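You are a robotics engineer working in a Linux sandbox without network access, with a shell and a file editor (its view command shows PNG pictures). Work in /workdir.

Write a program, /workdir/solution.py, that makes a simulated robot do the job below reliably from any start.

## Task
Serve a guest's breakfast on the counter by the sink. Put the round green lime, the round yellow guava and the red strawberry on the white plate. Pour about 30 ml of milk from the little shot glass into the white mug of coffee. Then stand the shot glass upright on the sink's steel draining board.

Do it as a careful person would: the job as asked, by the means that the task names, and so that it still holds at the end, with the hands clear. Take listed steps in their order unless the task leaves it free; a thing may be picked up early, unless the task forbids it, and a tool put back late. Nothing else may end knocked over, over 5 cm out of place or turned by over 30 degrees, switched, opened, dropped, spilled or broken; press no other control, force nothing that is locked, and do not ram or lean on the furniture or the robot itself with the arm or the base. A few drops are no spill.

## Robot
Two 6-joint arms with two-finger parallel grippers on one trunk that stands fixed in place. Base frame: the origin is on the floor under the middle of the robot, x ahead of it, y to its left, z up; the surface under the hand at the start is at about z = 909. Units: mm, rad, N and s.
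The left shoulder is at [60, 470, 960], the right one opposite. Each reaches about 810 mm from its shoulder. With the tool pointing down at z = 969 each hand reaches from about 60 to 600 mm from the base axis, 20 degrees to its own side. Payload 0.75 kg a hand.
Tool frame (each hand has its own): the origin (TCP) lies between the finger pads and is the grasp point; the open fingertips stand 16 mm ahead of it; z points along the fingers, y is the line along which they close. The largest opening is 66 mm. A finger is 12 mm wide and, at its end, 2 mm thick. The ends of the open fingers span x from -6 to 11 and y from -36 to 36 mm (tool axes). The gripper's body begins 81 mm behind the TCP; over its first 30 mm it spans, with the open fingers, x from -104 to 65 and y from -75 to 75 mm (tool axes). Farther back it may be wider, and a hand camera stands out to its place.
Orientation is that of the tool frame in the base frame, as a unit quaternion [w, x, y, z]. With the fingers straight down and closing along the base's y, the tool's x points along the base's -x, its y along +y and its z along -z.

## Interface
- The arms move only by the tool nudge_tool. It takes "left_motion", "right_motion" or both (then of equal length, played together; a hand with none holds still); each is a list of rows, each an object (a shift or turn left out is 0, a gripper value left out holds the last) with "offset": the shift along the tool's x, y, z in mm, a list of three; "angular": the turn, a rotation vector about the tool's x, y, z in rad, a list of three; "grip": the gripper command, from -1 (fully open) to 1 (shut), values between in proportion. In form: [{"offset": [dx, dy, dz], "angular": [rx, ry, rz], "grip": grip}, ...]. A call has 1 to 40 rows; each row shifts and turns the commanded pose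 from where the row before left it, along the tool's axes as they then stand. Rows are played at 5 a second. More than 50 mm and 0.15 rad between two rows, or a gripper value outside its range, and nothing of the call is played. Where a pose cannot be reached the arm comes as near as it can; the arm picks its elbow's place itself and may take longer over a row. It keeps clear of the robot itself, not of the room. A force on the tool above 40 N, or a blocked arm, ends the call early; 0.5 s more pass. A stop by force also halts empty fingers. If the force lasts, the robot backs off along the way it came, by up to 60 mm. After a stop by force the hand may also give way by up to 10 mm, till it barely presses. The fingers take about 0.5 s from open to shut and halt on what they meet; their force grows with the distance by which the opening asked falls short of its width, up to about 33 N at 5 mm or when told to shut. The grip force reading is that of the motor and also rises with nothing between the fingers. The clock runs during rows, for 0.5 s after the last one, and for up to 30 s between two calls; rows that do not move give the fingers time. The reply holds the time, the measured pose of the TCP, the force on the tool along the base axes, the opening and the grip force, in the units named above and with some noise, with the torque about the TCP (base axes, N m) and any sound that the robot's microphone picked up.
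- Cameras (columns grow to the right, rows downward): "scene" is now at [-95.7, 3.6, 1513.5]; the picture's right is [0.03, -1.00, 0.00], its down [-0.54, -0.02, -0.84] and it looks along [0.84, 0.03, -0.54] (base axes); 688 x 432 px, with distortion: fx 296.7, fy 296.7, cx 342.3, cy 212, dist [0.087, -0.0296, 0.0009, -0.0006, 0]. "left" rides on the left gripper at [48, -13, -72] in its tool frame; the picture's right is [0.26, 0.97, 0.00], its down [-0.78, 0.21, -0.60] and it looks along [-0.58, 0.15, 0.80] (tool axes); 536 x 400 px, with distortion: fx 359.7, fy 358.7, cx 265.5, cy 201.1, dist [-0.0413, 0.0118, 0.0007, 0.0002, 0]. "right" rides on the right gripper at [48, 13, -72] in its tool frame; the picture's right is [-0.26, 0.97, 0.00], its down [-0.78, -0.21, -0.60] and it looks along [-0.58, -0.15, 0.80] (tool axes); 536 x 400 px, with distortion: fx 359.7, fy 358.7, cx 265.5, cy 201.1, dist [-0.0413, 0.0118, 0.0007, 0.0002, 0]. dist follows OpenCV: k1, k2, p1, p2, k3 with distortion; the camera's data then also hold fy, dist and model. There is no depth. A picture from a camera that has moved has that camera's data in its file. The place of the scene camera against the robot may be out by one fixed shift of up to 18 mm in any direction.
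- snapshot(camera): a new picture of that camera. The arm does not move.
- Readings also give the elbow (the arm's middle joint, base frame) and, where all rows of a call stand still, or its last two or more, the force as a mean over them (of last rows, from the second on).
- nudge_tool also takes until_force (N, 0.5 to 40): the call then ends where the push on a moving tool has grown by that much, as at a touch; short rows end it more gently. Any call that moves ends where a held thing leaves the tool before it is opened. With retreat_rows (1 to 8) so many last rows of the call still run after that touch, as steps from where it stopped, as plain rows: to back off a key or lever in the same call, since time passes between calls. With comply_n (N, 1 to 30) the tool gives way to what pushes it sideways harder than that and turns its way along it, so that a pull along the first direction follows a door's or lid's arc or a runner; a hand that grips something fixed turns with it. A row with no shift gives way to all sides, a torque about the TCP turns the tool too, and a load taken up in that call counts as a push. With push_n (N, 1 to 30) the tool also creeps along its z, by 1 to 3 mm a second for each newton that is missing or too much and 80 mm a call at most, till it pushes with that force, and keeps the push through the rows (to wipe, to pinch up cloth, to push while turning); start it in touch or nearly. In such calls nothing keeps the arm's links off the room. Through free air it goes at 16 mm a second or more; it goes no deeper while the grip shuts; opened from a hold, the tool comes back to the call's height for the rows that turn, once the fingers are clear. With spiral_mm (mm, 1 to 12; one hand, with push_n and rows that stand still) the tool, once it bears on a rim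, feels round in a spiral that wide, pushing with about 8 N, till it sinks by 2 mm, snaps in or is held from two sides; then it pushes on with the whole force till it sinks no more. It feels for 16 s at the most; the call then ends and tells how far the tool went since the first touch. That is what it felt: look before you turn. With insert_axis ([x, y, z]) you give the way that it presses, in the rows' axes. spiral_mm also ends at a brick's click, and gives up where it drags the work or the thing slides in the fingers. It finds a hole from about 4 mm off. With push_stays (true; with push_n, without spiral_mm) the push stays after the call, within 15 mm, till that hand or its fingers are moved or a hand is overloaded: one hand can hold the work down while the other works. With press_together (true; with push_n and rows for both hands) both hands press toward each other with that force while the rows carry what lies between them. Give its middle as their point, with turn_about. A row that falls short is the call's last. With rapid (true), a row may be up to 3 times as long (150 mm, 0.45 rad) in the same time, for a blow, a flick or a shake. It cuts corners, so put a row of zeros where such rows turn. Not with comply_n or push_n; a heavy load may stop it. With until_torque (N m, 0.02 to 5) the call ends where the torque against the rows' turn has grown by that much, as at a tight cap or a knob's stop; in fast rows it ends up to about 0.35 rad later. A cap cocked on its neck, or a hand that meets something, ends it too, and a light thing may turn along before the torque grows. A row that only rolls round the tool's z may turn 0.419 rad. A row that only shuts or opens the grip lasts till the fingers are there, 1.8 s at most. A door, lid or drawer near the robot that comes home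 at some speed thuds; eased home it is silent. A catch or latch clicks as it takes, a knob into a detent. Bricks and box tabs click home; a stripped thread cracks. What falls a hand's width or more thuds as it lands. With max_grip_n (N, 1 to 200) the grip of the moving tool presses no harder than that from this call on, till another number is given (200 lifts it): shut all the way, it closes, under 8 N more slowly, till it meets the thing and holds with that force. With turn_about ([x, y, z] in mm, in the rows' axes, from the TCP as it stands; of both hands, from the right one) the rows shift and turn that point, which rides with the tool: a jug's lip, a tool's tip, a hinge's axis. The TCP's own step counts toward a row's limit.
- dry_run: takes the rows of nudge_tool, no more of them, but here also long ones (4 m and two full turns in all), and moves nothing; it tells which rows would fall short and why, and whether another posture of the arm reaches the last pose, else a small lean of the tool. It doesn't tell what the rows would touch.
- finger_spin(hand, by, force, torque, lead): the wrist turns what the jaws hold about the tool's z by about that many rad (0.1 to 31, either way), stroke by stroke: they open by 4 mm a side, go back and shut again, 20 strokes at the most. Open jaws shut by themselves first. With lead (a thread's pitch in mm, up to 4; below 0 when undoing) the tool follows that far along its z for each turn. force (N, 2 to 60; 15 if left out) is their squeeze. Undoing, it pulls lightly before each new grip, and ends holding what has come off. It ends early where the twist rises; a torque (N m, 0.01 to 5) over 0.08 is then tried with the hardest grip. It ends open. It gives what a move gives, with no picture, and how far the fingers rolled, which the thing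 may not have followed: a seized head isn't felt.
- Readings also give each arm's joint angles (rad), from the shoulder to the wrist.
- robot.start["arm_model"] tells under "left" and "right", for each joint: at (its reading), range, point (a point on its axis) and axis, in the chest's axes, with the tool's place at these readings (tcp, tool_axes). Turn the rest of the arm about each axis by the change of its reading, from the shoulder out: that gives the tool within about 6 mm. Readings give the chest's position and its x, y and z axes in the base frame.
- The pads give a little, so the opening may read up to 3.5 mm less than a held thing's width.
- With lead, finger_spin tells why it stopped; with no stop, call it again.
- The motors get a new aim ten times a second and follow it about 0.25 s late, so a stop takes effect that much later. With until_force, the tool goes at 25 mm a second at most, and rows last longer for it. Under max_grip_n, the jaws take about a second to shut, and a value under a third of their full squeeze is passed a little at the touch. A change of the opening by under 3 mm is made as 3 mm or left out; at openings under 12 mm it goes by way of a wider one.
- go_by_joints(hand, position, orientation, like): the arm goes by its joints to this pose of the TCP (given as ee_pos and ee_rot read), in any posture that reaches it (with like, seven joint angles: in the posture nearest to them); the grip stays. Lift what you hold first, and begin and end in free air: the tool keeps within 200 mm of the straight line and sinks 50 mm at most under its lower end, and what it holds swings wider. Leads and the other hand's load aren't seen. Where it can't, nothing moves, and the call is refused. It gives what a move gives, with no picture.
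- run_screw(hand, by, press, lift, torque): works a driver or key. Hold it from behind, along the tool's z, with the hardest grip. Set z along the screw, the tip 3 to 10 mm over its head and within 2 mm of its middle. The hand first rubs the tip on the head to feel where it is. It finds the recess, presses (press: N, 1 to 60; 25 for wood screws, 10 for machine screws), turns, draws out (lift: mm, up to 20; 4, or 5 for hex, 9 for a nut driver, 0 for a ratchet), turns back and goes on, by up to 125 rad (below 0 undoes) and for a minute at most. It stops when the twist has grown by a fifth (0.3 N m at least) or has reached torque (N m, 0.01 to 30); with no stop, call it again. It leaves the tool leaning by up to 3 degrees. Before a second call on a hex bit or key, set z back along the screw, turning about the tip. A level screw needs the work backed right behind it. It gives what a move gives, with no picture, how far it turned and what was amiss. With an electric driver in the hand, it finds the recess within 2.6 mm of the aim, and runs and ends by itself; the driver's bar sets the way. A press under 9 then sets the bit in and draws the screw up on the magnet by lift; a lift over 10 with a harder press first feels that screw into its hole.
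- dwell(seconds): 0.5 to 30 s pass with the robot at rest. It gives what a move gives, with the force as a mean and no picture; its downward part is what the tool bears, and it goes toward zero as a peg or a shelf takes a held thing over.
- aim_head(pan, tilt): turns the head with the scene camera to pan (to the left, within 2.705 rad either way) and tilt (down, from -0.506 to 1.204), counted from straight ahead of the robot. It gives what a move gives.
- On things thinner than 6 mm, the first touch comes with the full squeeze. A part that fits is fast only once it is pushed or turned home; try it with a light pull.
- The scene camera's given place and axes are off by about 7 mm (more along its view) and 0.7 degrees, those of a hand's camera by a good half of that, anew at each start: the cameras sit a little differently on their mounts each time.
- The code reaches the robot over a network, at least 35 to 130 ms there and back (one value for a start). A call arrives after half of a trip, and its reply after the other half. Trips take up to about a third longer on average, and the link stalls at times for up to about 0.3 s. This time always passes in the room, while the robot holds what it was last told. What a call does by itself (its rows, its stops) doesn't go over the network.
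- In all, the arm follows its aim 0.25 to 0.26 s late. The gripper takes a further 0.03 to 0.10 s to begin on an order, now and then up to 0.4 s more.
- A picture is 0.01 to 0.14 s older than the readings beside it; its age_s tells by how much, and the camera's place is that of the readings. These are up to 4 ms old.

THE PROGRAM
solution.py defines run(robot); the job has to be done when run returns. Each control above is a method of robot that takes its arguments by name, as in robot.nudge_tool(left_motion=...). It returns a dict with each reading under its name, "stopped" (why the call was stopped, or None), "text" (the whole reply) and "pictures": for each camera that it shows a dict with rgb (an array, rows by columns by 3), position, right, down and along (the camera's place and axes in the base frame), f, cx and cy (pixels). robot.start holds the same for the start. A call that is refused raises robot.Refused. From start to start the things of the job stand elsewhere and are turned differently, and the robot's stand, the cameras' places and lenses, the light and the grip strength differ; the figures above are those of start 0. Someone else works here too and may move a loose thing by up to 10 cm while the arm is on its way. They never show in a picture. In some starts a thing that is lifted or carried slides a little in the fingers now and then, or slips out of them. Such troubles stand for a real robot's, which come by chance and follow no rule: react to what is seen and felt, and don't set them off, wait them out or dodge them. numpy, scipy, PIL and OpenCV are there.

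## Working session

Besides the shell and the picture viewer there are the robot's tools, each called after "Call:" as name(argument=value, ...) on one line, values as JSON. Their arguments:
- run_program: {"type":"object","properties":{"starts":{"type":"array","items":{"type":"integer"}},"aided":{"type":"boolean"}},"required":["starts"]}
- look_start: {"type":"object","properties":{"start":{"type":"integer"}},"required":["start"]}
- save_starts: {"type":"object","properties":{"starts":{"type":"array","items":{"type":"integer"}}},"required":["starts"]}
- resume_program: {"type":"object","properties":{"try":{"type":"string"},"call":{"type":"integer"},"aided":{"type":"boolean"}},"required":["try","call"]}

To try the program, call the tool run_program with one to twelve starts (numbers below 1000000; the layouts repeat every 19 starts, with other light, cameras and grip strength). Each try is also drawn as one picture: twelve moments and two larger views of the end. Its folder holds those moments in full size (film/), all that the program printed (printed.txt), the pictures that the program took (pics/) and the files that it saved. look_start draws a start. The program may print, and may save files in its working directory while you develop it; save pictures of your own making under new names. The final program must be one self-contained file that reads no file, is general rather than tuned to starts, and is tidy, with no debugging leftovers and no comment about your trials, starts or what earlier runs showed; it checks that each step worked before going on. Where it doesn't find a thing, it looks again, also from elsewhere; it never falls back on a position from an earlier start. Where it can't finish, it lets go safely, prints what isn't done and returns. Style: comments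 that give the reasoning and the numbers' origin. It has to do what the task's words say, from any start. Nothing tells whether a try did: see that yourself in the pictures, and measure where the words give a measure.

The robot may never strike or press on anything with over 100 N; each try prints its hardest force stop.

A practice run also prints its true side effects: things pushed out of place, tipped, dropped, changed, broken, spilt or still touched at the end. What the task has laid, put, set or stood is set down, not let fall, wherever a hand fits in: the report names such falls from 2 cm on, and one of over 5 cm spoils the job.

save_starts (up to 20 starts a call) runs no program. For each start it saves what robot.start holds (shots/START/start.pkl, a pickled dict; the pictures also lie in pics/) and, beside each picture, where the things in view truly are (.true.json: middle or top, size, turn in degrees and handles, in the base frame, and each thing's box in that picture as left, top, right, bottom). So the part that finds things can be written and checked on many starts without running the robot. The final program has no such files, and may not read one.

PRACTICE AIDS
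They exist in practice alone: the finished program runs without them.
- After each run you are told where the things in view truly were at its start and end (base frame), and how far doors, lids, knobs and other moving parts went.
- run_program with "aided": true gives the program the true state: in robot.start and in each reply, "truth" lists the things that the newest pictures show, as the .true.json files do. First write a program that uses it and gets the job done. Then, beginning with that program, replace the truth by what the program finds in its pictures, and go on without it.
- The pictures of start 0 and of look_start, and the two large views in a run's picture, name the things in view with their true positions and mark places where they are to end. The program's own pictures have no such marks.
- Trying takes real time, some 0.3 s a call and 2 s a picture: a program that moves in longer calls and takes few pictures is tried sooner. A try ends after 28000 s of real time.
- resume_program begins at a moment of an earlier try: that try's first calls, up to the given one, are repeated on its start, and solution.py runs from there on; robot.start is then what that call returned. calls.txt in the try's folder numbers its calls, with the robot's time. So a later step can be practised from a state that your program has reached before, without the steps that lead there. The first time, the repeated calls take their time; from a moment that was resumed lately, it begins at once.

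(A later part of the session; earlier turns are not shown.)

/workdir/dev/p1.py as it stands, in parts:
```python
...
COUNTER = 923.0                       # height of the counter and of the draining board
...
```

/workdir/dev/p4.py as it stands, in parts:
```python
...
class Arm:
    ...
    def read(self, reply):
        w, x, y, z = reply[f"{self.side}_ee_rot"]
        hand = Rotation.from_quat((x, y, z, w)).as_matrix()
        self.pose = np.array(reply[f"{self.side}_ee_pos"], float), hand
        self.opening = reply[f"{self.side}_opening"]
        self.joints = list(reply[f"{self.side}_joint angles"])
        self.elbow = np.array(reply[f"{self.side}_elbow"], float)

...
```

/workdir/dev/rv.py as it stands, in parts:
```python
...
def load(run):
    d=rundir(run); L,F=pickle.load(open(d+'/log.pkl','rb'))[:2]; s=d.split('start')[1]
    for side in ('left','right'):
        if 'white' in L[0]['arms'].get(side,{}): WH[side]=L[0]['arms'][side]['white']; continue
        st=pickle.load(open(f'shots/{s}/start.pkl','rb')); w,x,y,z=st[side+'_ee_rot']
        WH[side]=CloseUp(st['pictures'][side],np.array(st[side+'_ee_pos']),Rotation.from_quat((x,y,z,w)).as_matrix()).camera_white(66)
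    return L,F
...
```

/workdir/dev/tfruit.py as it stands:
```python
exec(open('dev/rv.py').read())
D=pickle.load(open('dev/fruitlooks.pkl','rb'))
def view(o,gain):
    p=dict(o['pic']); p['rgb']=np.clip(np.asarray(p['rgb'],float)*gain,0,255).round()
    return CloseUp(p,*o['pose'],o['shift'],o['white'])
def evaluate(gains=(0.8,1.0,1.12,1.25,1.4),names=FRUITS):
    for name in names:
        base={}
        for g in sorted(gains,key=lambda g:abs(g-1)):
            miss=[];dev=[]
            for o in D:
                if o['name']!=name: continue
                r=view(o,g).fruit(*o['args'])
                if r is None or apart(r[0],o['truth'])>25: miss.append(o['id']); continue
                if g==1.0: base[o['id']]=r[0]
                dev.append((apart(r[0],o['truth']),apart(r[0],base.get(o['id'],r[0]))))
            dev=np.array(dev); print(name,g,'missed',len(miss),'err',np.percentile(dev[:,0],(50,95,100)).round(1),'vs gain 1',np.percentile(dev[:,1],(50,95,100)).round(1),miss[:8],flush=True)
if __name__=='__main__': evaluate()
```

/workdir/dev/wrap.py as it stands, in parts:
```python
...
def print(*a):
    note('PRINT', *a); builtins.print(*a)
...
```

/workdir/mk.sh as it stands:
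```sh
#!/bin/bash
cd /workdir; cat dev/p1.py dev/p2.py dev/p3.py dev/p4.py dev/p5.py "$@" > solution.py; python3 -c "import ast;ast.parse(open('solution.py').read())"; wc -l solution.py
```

```bash
cd /workdir && python3 - <<'E'
import cv2,numpy as np
ims=[cv2.imread(f'runs/042_start71/pics/{n}_right.png') for n in ('058','060','063','074','076','082')]
cv2.imwrite('pics/a.png',np.vstack([np.hstack(ims[:3]),np.hstack(ims[3:])]))
E
sed -n 1,150p dev/p4.py
```

```text
# ---------------------------------------------------------------------------------------------
# The arms. A pose is (tcp, hand): the TCP's place and the tool's axes as columns.

SHOULDERS = {"left": np.array([60.0, 470.0, 960.0]), "right": np.array([60.0, -470.0, 960.0])}
UPPER_ARM, FOREARM, WRIST_TO_TCP = 305.9, 300.0, 200.0        # from robot.start["arm_model"]
WIDEST = 66.0
PAD = np.array([3.0, 0.0, 0.0])       # the pads' middle in the tool frame, as FINGERTIP shows


def angles_of(side, pose):
    """Waist, shoulder, elbow, forearm roll, wrist bend and wrist roll; zero is straight up."""
    tcp, hand = pose
    wrist = tcp - WRIST_TO_TCP * hand[:, 2] - SHOULDERS[side]
    elbow = math.acos(np.clip((wrist @ wrist - UPPER_ARM ** 2 - FOREARM ** 2)
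                              / (2 * UPPER_ARM * FOREARM), -1, 1))
    shoulder = (math.atan2(math.hypot(*wrist[:2]), wrist[2])
                - math.atan2(FOREARM * math.sin(elbow), UPPER_ARM + FOREARM * math.cos(elbow)))
    waist = heading_of(wrist)
    rest = (turn(waist * UP) @ turn((0, shoulder + elbow, 0))).T @ hand
    return np.array([waist, shoulder, elbow, math.atan2(rest[1, 2], rest[0, 2]),
                     math.acos(np.clip(rest[2, 2], -1, 1)), math.atan2(rest[2, 1], -rest[2, 0])])


def pose_of(side, angles):
    upper = turn(angles[0] * UP) @ turn((0, angles[1], 0))
    fore = upper @ turn((0, angles[2], 0))
    hand = fore @ Rotation.from_euler("ZYZ", angles[3:]).as_matrix()
    wrist = SHOULDERS[side] + UPPER_ARM * upper[:, 2] + FOREARM * fore[:, 2]
    return wrist + WRIST_TO_TCP * hand[:, 2], hand


def strain(side, poses):
    """How far (rad) the worst pose lies outside of where the arm works well; 0 is inside.

    The limits keep 0.15 rad or more from the joints' ends, a stretched elbow and a straight wrist.
    An elbow under 1 rad already counts a little: near 0.6 its friction reads as a force of 30 N.
    """
    angles = np.array([angles_of(side, pose) for pose in poses])
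    low, high = (-2.0, -1.4, 0.35, -1.9, 0.2, -2.85), (2.0, 1.25, 2.7, 1.9, 2.05, 2.85)
    outside = np.maximum(np.maximum(low - angles, angles - high), 0).max()
    return float(outside + 0.1 * max(1.0 - angles[:, 2].min(), 0))


def crowding(gap, wanted):
    """The cost of having less room than wanted, in mm: slight at first and steep near a touch."""
    return 2 * max(wanted - gap, 0) ** 2 / wanted


def shifted(pose, by):
    return pose[0] + by, pose[1]


def between(poses, step, swing):
    """Poses along the straight lines through `poses`, at most `step` mm and `swing` rad apart."""
    result = []
    for (a, hand_a), (b, hand_b) in zip(poses, poses[1:]):
        rotation = turn_of(hand_a.T @ hand_b)
        n = max(1, math.ceil(max(np.linalg.norm(b - a) / step, np.linalg.norm(rotation) / swing)))
        result += [(a + (b - a) * i / n, hand_a @ turn(rotation * i / n)) for i in range(1, n + 1)]
    return result


def hand_balls(opening):
    """Balls (x, y, z, radius) that fill the hand in its tool frame, measured in pictures of it."""
    finger = [(3, 1, 10, 7), (3, 3, -4, 9)] + [
        (s * x, y, z, r) for s in (1, -1)
        for x, y, z, r in ((8, 7, -20, 10), (17, 11, -38, 13), (24, 14, -58, 15), (18, 14, -75, 16))]
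    balls = [(x, s * (opening / 2 + y), z, r) for x, y, z, r in finger for s in (1, -1)]
    balls += [(x, y, -100, 21) for x in (14, -14) for y in (-55, -20, 20, 55)]      # the rail
    balls += [(56, 13, -80, 15), (56, -13, -80, 15)]                                # the camera
    balls += [(-82, 0, -105, 30), (-50, 0, -112, 22)]                               # the bracket
    return np.array(balls + [(0, 0, -140, 36), (0, 0, -175, 36)], float)            # the wrist


class Arm:
    """One arm, moved in absolute poses although the robot takes only steps."""

    def __init__(self, robot, side):
        self.robot, self.side = robot, side
        self.shoulder = SHOULDERS[side]
        # Up beside the counter, where the hand hides nothing from the scene camera.
        self.home = self.shoulder + (240, 0, 200), tool_axes(0.0, math.pi / 2)
        self.camera_shift, self.camera_fit = np.zeros(3), 0.0
        self.load = np.zeros((0, 4))          # balls that fill the held thing, in the tool frame
        self.read(robot.start)
        self.restart(self.pose)
        self.lost = True                      # the robot's own aim for this arm is not known yet
        self.white = CloseUp(robot.start["pictures"][side], *self.pose).camera_white(self.opening)

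    def read(self, reply):
        w, x, y, z = reply[f"{self.side}_ee_rot"]
        hand = Rotation.from_quat((x, y, z, w)).as_matrix()
        self.pose = np.array(reply[f"{self.side}_ee_pos"], float), hand
        self.opening = reply[f"{self.side}_opening"]
        self.joints = list(reply[f"{self.side}_joint angles"])
        self.elbow = np.array(reply[f"{self.side}_elbow"], float)

    def restart(self, pose):
        self.goal = self.asked = pose         # where it is meant to be, and what the robot was told
        self.drag = np.zeros(6)               # each joint's last sense of turning, -1 to 1

    def heading_to(self, point):
        return heading_of(point - self.shoulder)

    def balls(self):
        return np.vstack([hand_balls(self.opening), self.load])

    def call(self, control, **arguments):
        try:
            reply = getattr(self.robot, control)(**arguments)
        except self.robot.Refused as refusal:
            self.restart(self.pose)
            self.lost = True
            raise Trouble(f"the {self.side} arm refused a move: {refusal}") from refusal
        self.read(reply)
        if reply["stopped"]:
            self.restart(self.pose)           # after a stop the robot's own aim is only about here
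            self.lost = True
            raise Trouble(f"the {self.side} arm stopped: {reply['stopped']}")

    def regain(self):
        """In free air: makes the robot's aim known again, by the one absolute move, to where it is."""
        if self.lost:
            x, y, z, w = Rotation.from_matrix(self.goal[1]).as_quat()
            with suppress(Trouble):   # else the aim stays some mm off, which `settle` makes up for
                self.call("go_by_joints", hand=self.side, position=self.goal[0].tolist(),
                          orientation=[w, x, y, z], like=self.joints)
                self.restart(self.goal)
                self.lost = False

    def lead(self, pose):
        """How far each joint is told beyond its goal, to make up for most of its friction.

        The joints lag little on their way down. Lifting, the shoulder lags by 0.0045 degrees for each
        mm of reach and the elbow by one degree; the wrist lags by 0.3 either way.
        """
        rising = np.array([0.1, 0.05, 0.1, 0.0, 0.3, 0.0])
        falling = np.array([-0.1, -0.0045 * apart(pose[0], self.shoulder), -0.9, 0.0, -0.3, 0.0])
        return np.radians(falling + (rising - falling) * (self.drag + 1) / 2)

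    def play(self, poses, **options):
        rows = []
        for tcp, hand in between([self.asked, *poses], 49.0, 0.149):      # the robot's limits for a row
            rows.append({"offset": ((tcp - self.asked[0]) @ self.asked[1]).tolist(),
                         "angular": turn_of(self.asked[1].T @ hand).tolist()})
            self.asked = tcp, hand
        for first in range(0, len(rows), 40):
            self.call("nudge_tool", **{f"{self.side}_motion": rows[first:first + 40]}, **options)
```

View /workdir/pics/a.png

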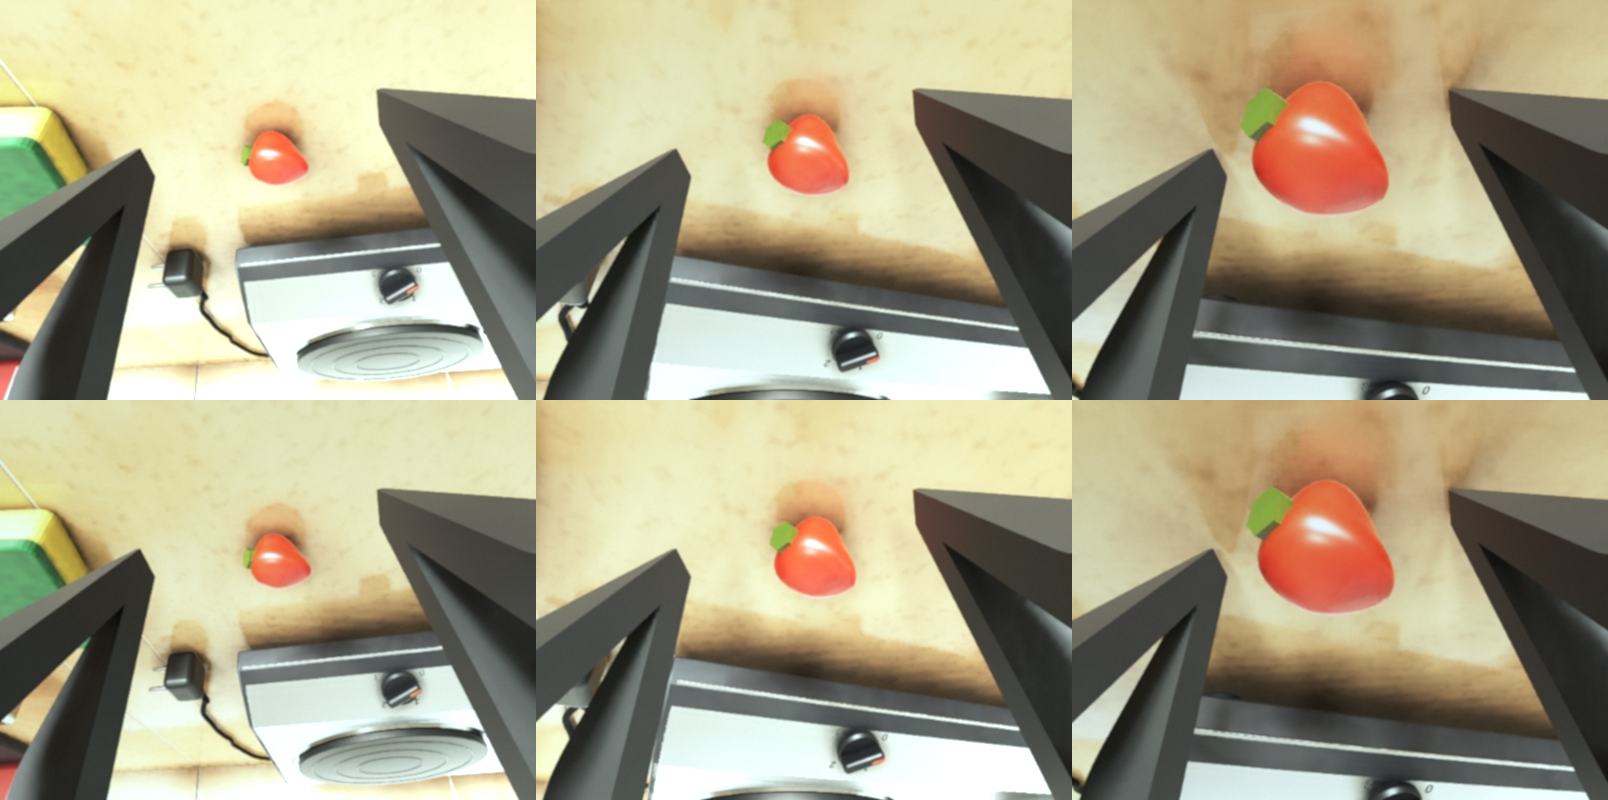

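```bash
cd /workdir && sed -n 150,215p dev/p4.py; cat > dev/tgrips.py <<'E'
exec(open('dev/rv.py').read())
for d in sorted(glob.glob('runs/*/log.pkl')):
    d=d[:-8]; r,s=d[5:8],d.split('start')[1]
    if int(r)<25: continue
    L,F=pickle.load(open(d+'/log.pkl','rb'))[:2]
    for i,e in enumerate(L):
        if e['kw'].get('max_grip_n')==4 and 'right_motion' in e['kw'] and e['kw']['right_motion'][0].get('grip')==1:
            o=e['out']; print(r,s,i,'dt %.1f'%(o['t']-L[i-1]['out']['t']),'open',o['right_opening'],'gf',o['right_grip_force'],'z %.0f'%(o['right_ee_pos'][2]-COUNTER),'F',np.round(o['right_ft_force']),'next',L[i+1]['out'].get('right_opening'))
E
python3 dev/tgrips.py
```

```text
    def move(self, *poses, step=30.0, swing=0.12):
        """Through the poses in straight lines, with `step` mm and `swing` rad a row at the most."""
        told = []
        before = angles_of(self.side, self.goal)
        for pose in between([self.goal, *poses], step, swing):
            angles = angles_of(self.side, pose)
            # A joint takes up its friction over the first half degree after it turns round.
            self.drag = np.clip(self.drag + (angles - before) / math.radians(0.25), -1, 1)
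            told.append(pose_of(self.side, angles + self.lead(pose)))
            before = angles
        self.goal = poses[-1]
        self.play(told)

    def settle(self, within=2.0):
        """Adds each joint's remaining error to its command till the TCP reads near the goal."""
        for _ in range(5):
            if np.linalg.norm(self.pose[0] - self.goal[0]) < within:
                break
            error = angles_of(self.side, self.goal) - angles_of(self.side, self.pose)
            self.play([pose_of(self.side, angles_of(self.side, self.asked) + error)])

    def grip(self, opening, force=200):
        self.call("nudge_tool", max_grip_n=force,
                  **{f"{self.side}_motion": [{"grip": float(np.clip(1 - 2 * opening / WIDEST, -1, 1))}]})

    def release(self, opening=WIDEST):
        self.grip(opening)
        self.load = self.load[:0]

    def wait(self, seconds):
        self.call("dwell", seconds=seconds)

    def picture(self):
        return self.robot.snapshot(camera=self.side)["pictures"][self.side]

    def look(self):
        """A close-up by the hand's camera. With open fingers it also refines the camera's place."""
        picture = self.picture()
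        if self.opening > WIDEST - 3:
            shift, fit = CloseUp(picture, *self.pose).camera_shift(self.opening)
            if fit > self.camera_fit:
                self.camera_shift, self.camera_fit = shift, fit
        return CloseUp(picture, *self.pose, self.camera_shift, self.white)


# ---------------------------------------------------------------------------------------------
# What stands on the counter, and the ways round it

class Room:
    def __init__(self):
        self.at = {}                  # name: foot, on the counter
        self.handle = []              # headings where the mug's handle may be
        self.bottles = []
        self.clutter = None           # distances on the cells of Scene.clutter
        self.clutter_shift = np.zeros(3)

    def shift(self, by):
        self.at = {name: foot + by for name, foot in self.at.items()}
        self.bottles = [foot + by for foot in self.bottles]
        self.clutter_shift = self.clutter_shift + by

    def on_plate(self, foot, margin=0.0):
        return "plate" in self.at and apart(foot, self.at["plate"]) < PLATE_RADIUS - margin

    def floor(self, foot):Traceback (most recent call last):
  File "/workdir/dev/tgrips.py", line 8, in <module>
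    o=e['out']; print(r,s,i,'dt %.1f'%(o['t']-L[i-1]['out']['t']),'open',o['right_opening'],'gf',o['right_grip_force'],'z %.0f'%(o['right_ee_pos'][2]-COUNTER),'F',np.round(o['right_ft_force']),'next',L[i+1]['out'].get('right_opening'))
                                              ~~~~~~~~~~~~~^^^^^
KeyError: 't'
```

```bash
cd /workdir && sed -i "s/'dt %.1f'%(o\['t'\]-L\[i-1\]\['out'\]\['t'\])/'dt',tt(i+1)-tt(i),tt(i+2)-tt(i+1)/" dev/tgrips.py && sed -i "s/^    for i,e in enumerate(L):/    C=[l.split() for l in open(d+'\/calls.txt')]; T={int(c[0]):float(c[1]) for c in C if c and c[0].isdigit()}; tt=lambda k:T.get(k,np.nan)\n    for i,e in enumerate(L):/" dev/tgrips.py && python3 - <<'E'
import pickle
L,F=pickle.load(open('runs/043_start71/log.pkl','rb'))[:2]
print([k for k in L[10]['out']]); print(len(L)); print(open('runs/043_start71/calls.txt').read()[:400]); print([e['name'] for e in L[:12]])
for i,e in enumerate(L):
    if e['kw'].get('max_grip_n') in (4,6): print(i,e['kw'],e['out']['right_opening'],e['out']['right_grip_force'])
E
```

```text
['stopped', 't', 'left_ee_pos', 'left_ee_rot', 'left_ft_force', 'left_ft_torque', 'left_opening', 'left_grip_force', 'left_joint angles', 'left_elbow', 'right_ee_pos', 'right_ee_rot', 'right_ft_force', 'right_ft_torque', 'right_opening', 'right_grip_force', 'right_joint angles', 'right_elbow', "right joints allow a turn about the tool's z of", 'chest position', 'chest axes', 'head pan, tilt', 'truth', 'pictures']
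102
1 0.8 s go_by_joints
2 1.6 s go_by_joints
3 2.8 s aim_head
4 2.9 s snapshot
5 5.6 s nudge_tool
6 5.7 s snapshot
7 6.9 s nudge_tool
8 7.0 s snapshot
9 8.9 s nudge_tool
10 9.7 s nudge_tool
11 10.4 s nudge_tool
12 11.2 s nudge_tool
13 12.0 s nudge_tool
14 12.8 s nudge_tool
15 12.9 s snapshot
16 15.6 s nudge_tool
17 16.9 s nudge_tool
18 20.3 s nudge_tool
19 20.3 s snapshot
20 20.4 s snapshot
21 21.6 s
['go_by_joints', 'go_by_joints', 'aim_head', 'snapshot', 'nudge_tool', 'snapshot', 'nudge_tool', 'snapshot', 'nudge_tool', 'nudge_tool', 'nudge_tool', 'nudge_tool']
15 {'max_grip_n': 6, 'right_motion': [{'grip': 1.0}]} 36.7 7.2
59 {'max_grip_n': 6, 'right_motion': [{'grip': 1.0}]} 40.3 5.3
87 {'max_grip_n': 4, 'right_motion': [{'grip': 1.0}]} 29.1 4.2
```

```bash
cd /workdir && cat > dev/tgrips.py <<'E'
import pickle,glob,numpy as np
for d in sorted(glob.glob('runs/*/log.pkl')):
    d=d[:-8]; r,s=d[5:8],d.split('start')[1]
    if int(r)<21: continue
    L,F=pickle.load(open(d+'/log.pkl','rb'))[:2]
    for i,e in enumerate(L):
        if e['kw'].get('max_grip_n')==4 and 'right_motion' in e['kw']:
            o=e['out']; t0=[x['out']['t'] for x in L[:i] if 't' in x['out']][-1]
            print(r,s,'dt %.1f'%(o['t']-t0),'open',o['right_opening'],'gf',o['right_grip_force'],'z %.0f'%(o['right_ee_pos'][2]-923),'next',L[i+1]['out'].get('right_opening'),end=' | ')
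E
python3 dev/tgrips.py; echo; python3 - <<'E'
import json
for n in ('063','082'):
    j=json.load(open(f'/workdir/runs/042_start71/pics/{n}_right.json')); print(n,j['position'])
E
```

```text
021 24 dt 3.4 open 28.8 gf 4.6 z 21 next 28.8 | 021 32 dt 3.4 open 30.0 gf 2.4 z 21 next 29.8 | 021 33 dt 3.4 open 28.6 gf 3.9 z 19 next 28.5 | 021 35 dt 3.4 open 29.4 gf 2.3 z 19 next 29.4 | 021 36 dt 3.7 open 27.2 gf 4.6 z 20 next 27.2 | 021 37 dt 3.3 open 29.2 gf 5.2 z 20 next 29.1 | 025 36 dt 3.6 open 27.2 gf 4.2 z 20 next 27.2 | 025 38 dt 3.2 open 29.3 gf 4.9 z 20 next 28.9 | 025 39 dt 3.3 open 29.2 gf 3.3 z 19 next 29.2 | 025 40 dt 3.5 open 27.9 gf 5.2 z 19 next 27.9 | 025 41 dt 3.4 open 28.4 gf 2.6 z 21 next 28.4 | 025 42 dt 3.5 open 28.1 gf 3.5 z 18 next 28.1 | 025 43 dt 3.4 open 29.3 gf 4.4 z 20 next 29.3 | 025 44 dt 3.5 open 28.1 gf 2.9 z 17 next 27.3 | 032 36 dt 3.5 open 28.5 gf 4.2 z 20 next 28.5 | 032 44 dt 3.7 open 28.1 gf 2.7 z 17 next 28.1 | 032 45 dt 3.5 open 27.8 gf 4.4 z 22 next 27.8 | 032 46 dt 3.9 open 28.6 gf 4.5 z 20 next 28.6 | 032 47 dt 3.3 open 29.8 gf 2.6 z 20 next 29.8 | 032 48 dt 3.1 open 28.3 gf 9.2 z 20 next 29.0 | 033 36 dt 3.7 open 26.9 gf 3.5 z 18 next 26.9 | 033 45 dt 3.3 open 27.0 gf 9.0 z 19 next 27.3 | 033 46 dt 3.6 open 28.8 gf 2.8 z 19 next 28.8 | 033 49 dt 3.4 open 27.6 gf 3.3 z 17 next 27.6 | 034 50 dt 3.3 open 28.8 gf 4.3 z 20 next 28.8 | 034 51 dt 3.3 open 29.0 gf 4.4 z 20 next 29.0 | 034 52 dt 3.4 open 29.2 gf 3.6 z 23 next 29.2 | 034 53 dt 3.6 open 29.0 gf 2.8 z 19 next 29.0 | 038 55 dt 3.2 open 31.3 gf 3.4 z 19 next 31.3 | 038 59 dt 3.3 open 28.8 gf 3.8 z 22 next 28.8 | 039 44 dt 3.8 open 28.1 gf 3.5 z 17 next 27.7 | 039 46 dt 3.7 open 26.9 gf 3.7 z 17 next 26.7 | 039 55 dt 4.0 open 28.1 gf 3.7 z 20 next 28.1 | 039 59 dt 3.5 open 27.0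 gf 4.1 z 17 next 27.0 | 040 36 dt 3.5 open 28.8 gf 3.4 z 21 next 28.8 | 040 37 dt 3.9 open 29.2 gf 5.3 z 21 next 29.2 | 040 44 dt 3.6 open 27.7 gf 4.6 z 17 next 27.3 | 040 50 dt 3.1 open 32.4 gf 2.5 z 23 next 32.4 | 043 71 dt 3.4 open 29.1 gf 4.2 z 21 next 29.1 | 043 72 dt 3.6 open 27.7 gf 2.7 z 18 next 27.7 | 043 73 dt 3.3 open 29.2 gf 4.1 z 21 next 29.2 | 
063 [503.7, -460.7, 1000.8]
082 [503.9, -461.8, 1000.5]
```

```bash
cd /workdir && ./mk.sh && awk 'length>106' solution.py; diff sol_042.py solution.py; python3 -m pyflakes solution.py 2>&1 | head; timeout 500 python3 dev/tsim.py 1 0 2>&1 | tail -5; cp solution.py sol_044.py; cat > /tmp/q.py <<'E'
exec(open('dev/tfruit.py').read().split("if __name__")[0])
evaluate(gains=(1.0,))
E
python3 /tmp/q.py
```

```text
1719 solution.py
200c200,201
< def fruit_colour(view, name):
---
> def fruit_colour(view, name, guava_from=-0.11):
>     """The pixels that have this fruit's colour. Those with less red than `guava_from` are too green."""
203c204,206
<     ripe = (view.yellow > 0.66) & (view.light > -1.3)
---
>     # Glare pales the glossy guava to a yellow of 0.4, while tile that is as bright stays under 0.33.
>     ripe = (view.yellow > 0.66 - 0.28 * ramp(view.rgb[..., 1], 210, 245)) & (view.light > -1.3)
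>     burnt_out = view.rgb[..., 0] > 250                   # there is more red than the picture can show
205,206c208,209
<         return ripe & (view.red < -0.11) & (view.red > -0.75)
<     return ripe & (view.red >= -0.11) & (view.red < 0.2)
---
>         return ripe & (view.red < -0.11) & (view.red > -0.75) & ~burnt_out
>     return ripe & ((view.red >= guava_from) | burnt_out) & (view.red < 0.2)
659c662,663
<         for outline in blobs(fruit_colour(self, name), 7):
---
>         # The fingers give the white only to about 0.1; the place tells the guava from the lime here.
>         for outline in blobs(fruit_colour(self, name, guava_from=-0.18), 7):
python3.13: No module named pyflakes
lime 1.0 missed 1 err [ 3.9 10.  20.2] vs gain 1 [0. 0. 0.] ['021.24/62']
guava 1.0 missed 0 err [ 2.8  7.6 16.3] vs gain 1 [0. 0. 0.] []
strawberry 1.0 missed 0 err [ 3.2  8.2 22. ] vs gain 1 [0. 0. 0.] []
```

```bash
cd /workdir && sed -i 's/"""The pixels that have this fruit.s colour. Those with less red than `guava_from` are too green."""/"""The pixels that have this fruit'"'"'s colour. `guava_from` is the least red that a guava may show."""/' dev/p2.py && ./mk.sh && sed -n 198,210p solution.py && python3 -c "import ast;ast.parse(open('solution.py').read())" && cp solution.py sol_044.py; tail -12 dev/tsim.py
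```

```text
1719 solution.py


def fruit_colour(view, name, guava_from=-0.11):
    """The pixels that have this fruit's colour. `guava_from` is the least red that a guava may show."""
    if name == "strawberry":
        return (view.red > 0.62) & (view.light + view.red > -1.3)
    # Glare pales the glossy guava to a yellow of 0.4, while tile that is as bright stays under 0.33.
    ripe = (view.yellow > 0.66 - 0.28 * ramp(view.rgb[..., 1], 210, 245)) & (view.light > -1.3)
    burnt_out = view.rgb[..., 0] > 250                   # there is more red than the picture can show
    if name == "lime":
        return ripe & (view.red < -0.11) & (view.red > -0.75) & ~burnt_out
    return ripe & ((view.red >= guava_from) | burnt_out) & (view.red < 0.2)

        if gm<15: OUT.append('hand-mug gap %.0f'%gm)
        f0,a0=m.foot,m.axis
        for TAG,near,sl,sw in(('back',g,0,0),('back slid',g,30,20),('back swung',g,10,28),('stand swung',room.at['board'],10,28),('stand',room.at['board'],0,0)):
            m.foot,m.axis=f0,a0; L.goal=L.pose=m.over_mug(m.style[0]); Rw=turn((0,-math.radians(sw),0)); t,H=L.pose; m.note_hold(t+H@Rw@(f0-sl*a0),H@Rw@a0)
            spot,hd=m.choose_spot(near); above=[m.upright(spot,max(m.foot_height(),m.SLIDE),hd,sh) for sh in(1,.75,.5,.25,0)]
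            ac=next((p for p in above if strain('left',[p])<.04),above[-1])
            for p in(ac,m.upright(spot,m.SLIDE,hd)): room.travel(L,p,room=15.)
            L.move(m.upright(spot,0,hd)); gp=room.gaps(np.vstack([hand_balls(66),L.load]),[L.goal],clutter=False)[0]
            if gp<15: OUT.append(TAG+' gap %.0f'%gp)
        room.at['glass']=spot; L.load=L.load[:0]; L.opening=66; L.move(m.drawn_back(L.goal,80)); TAG='park'; room.travel(L,L.home,room=30.)
    except Trouble as t: OUT.append(TAG+' TROUBLE')
    if OUT: print(s,mv,OUT)
```

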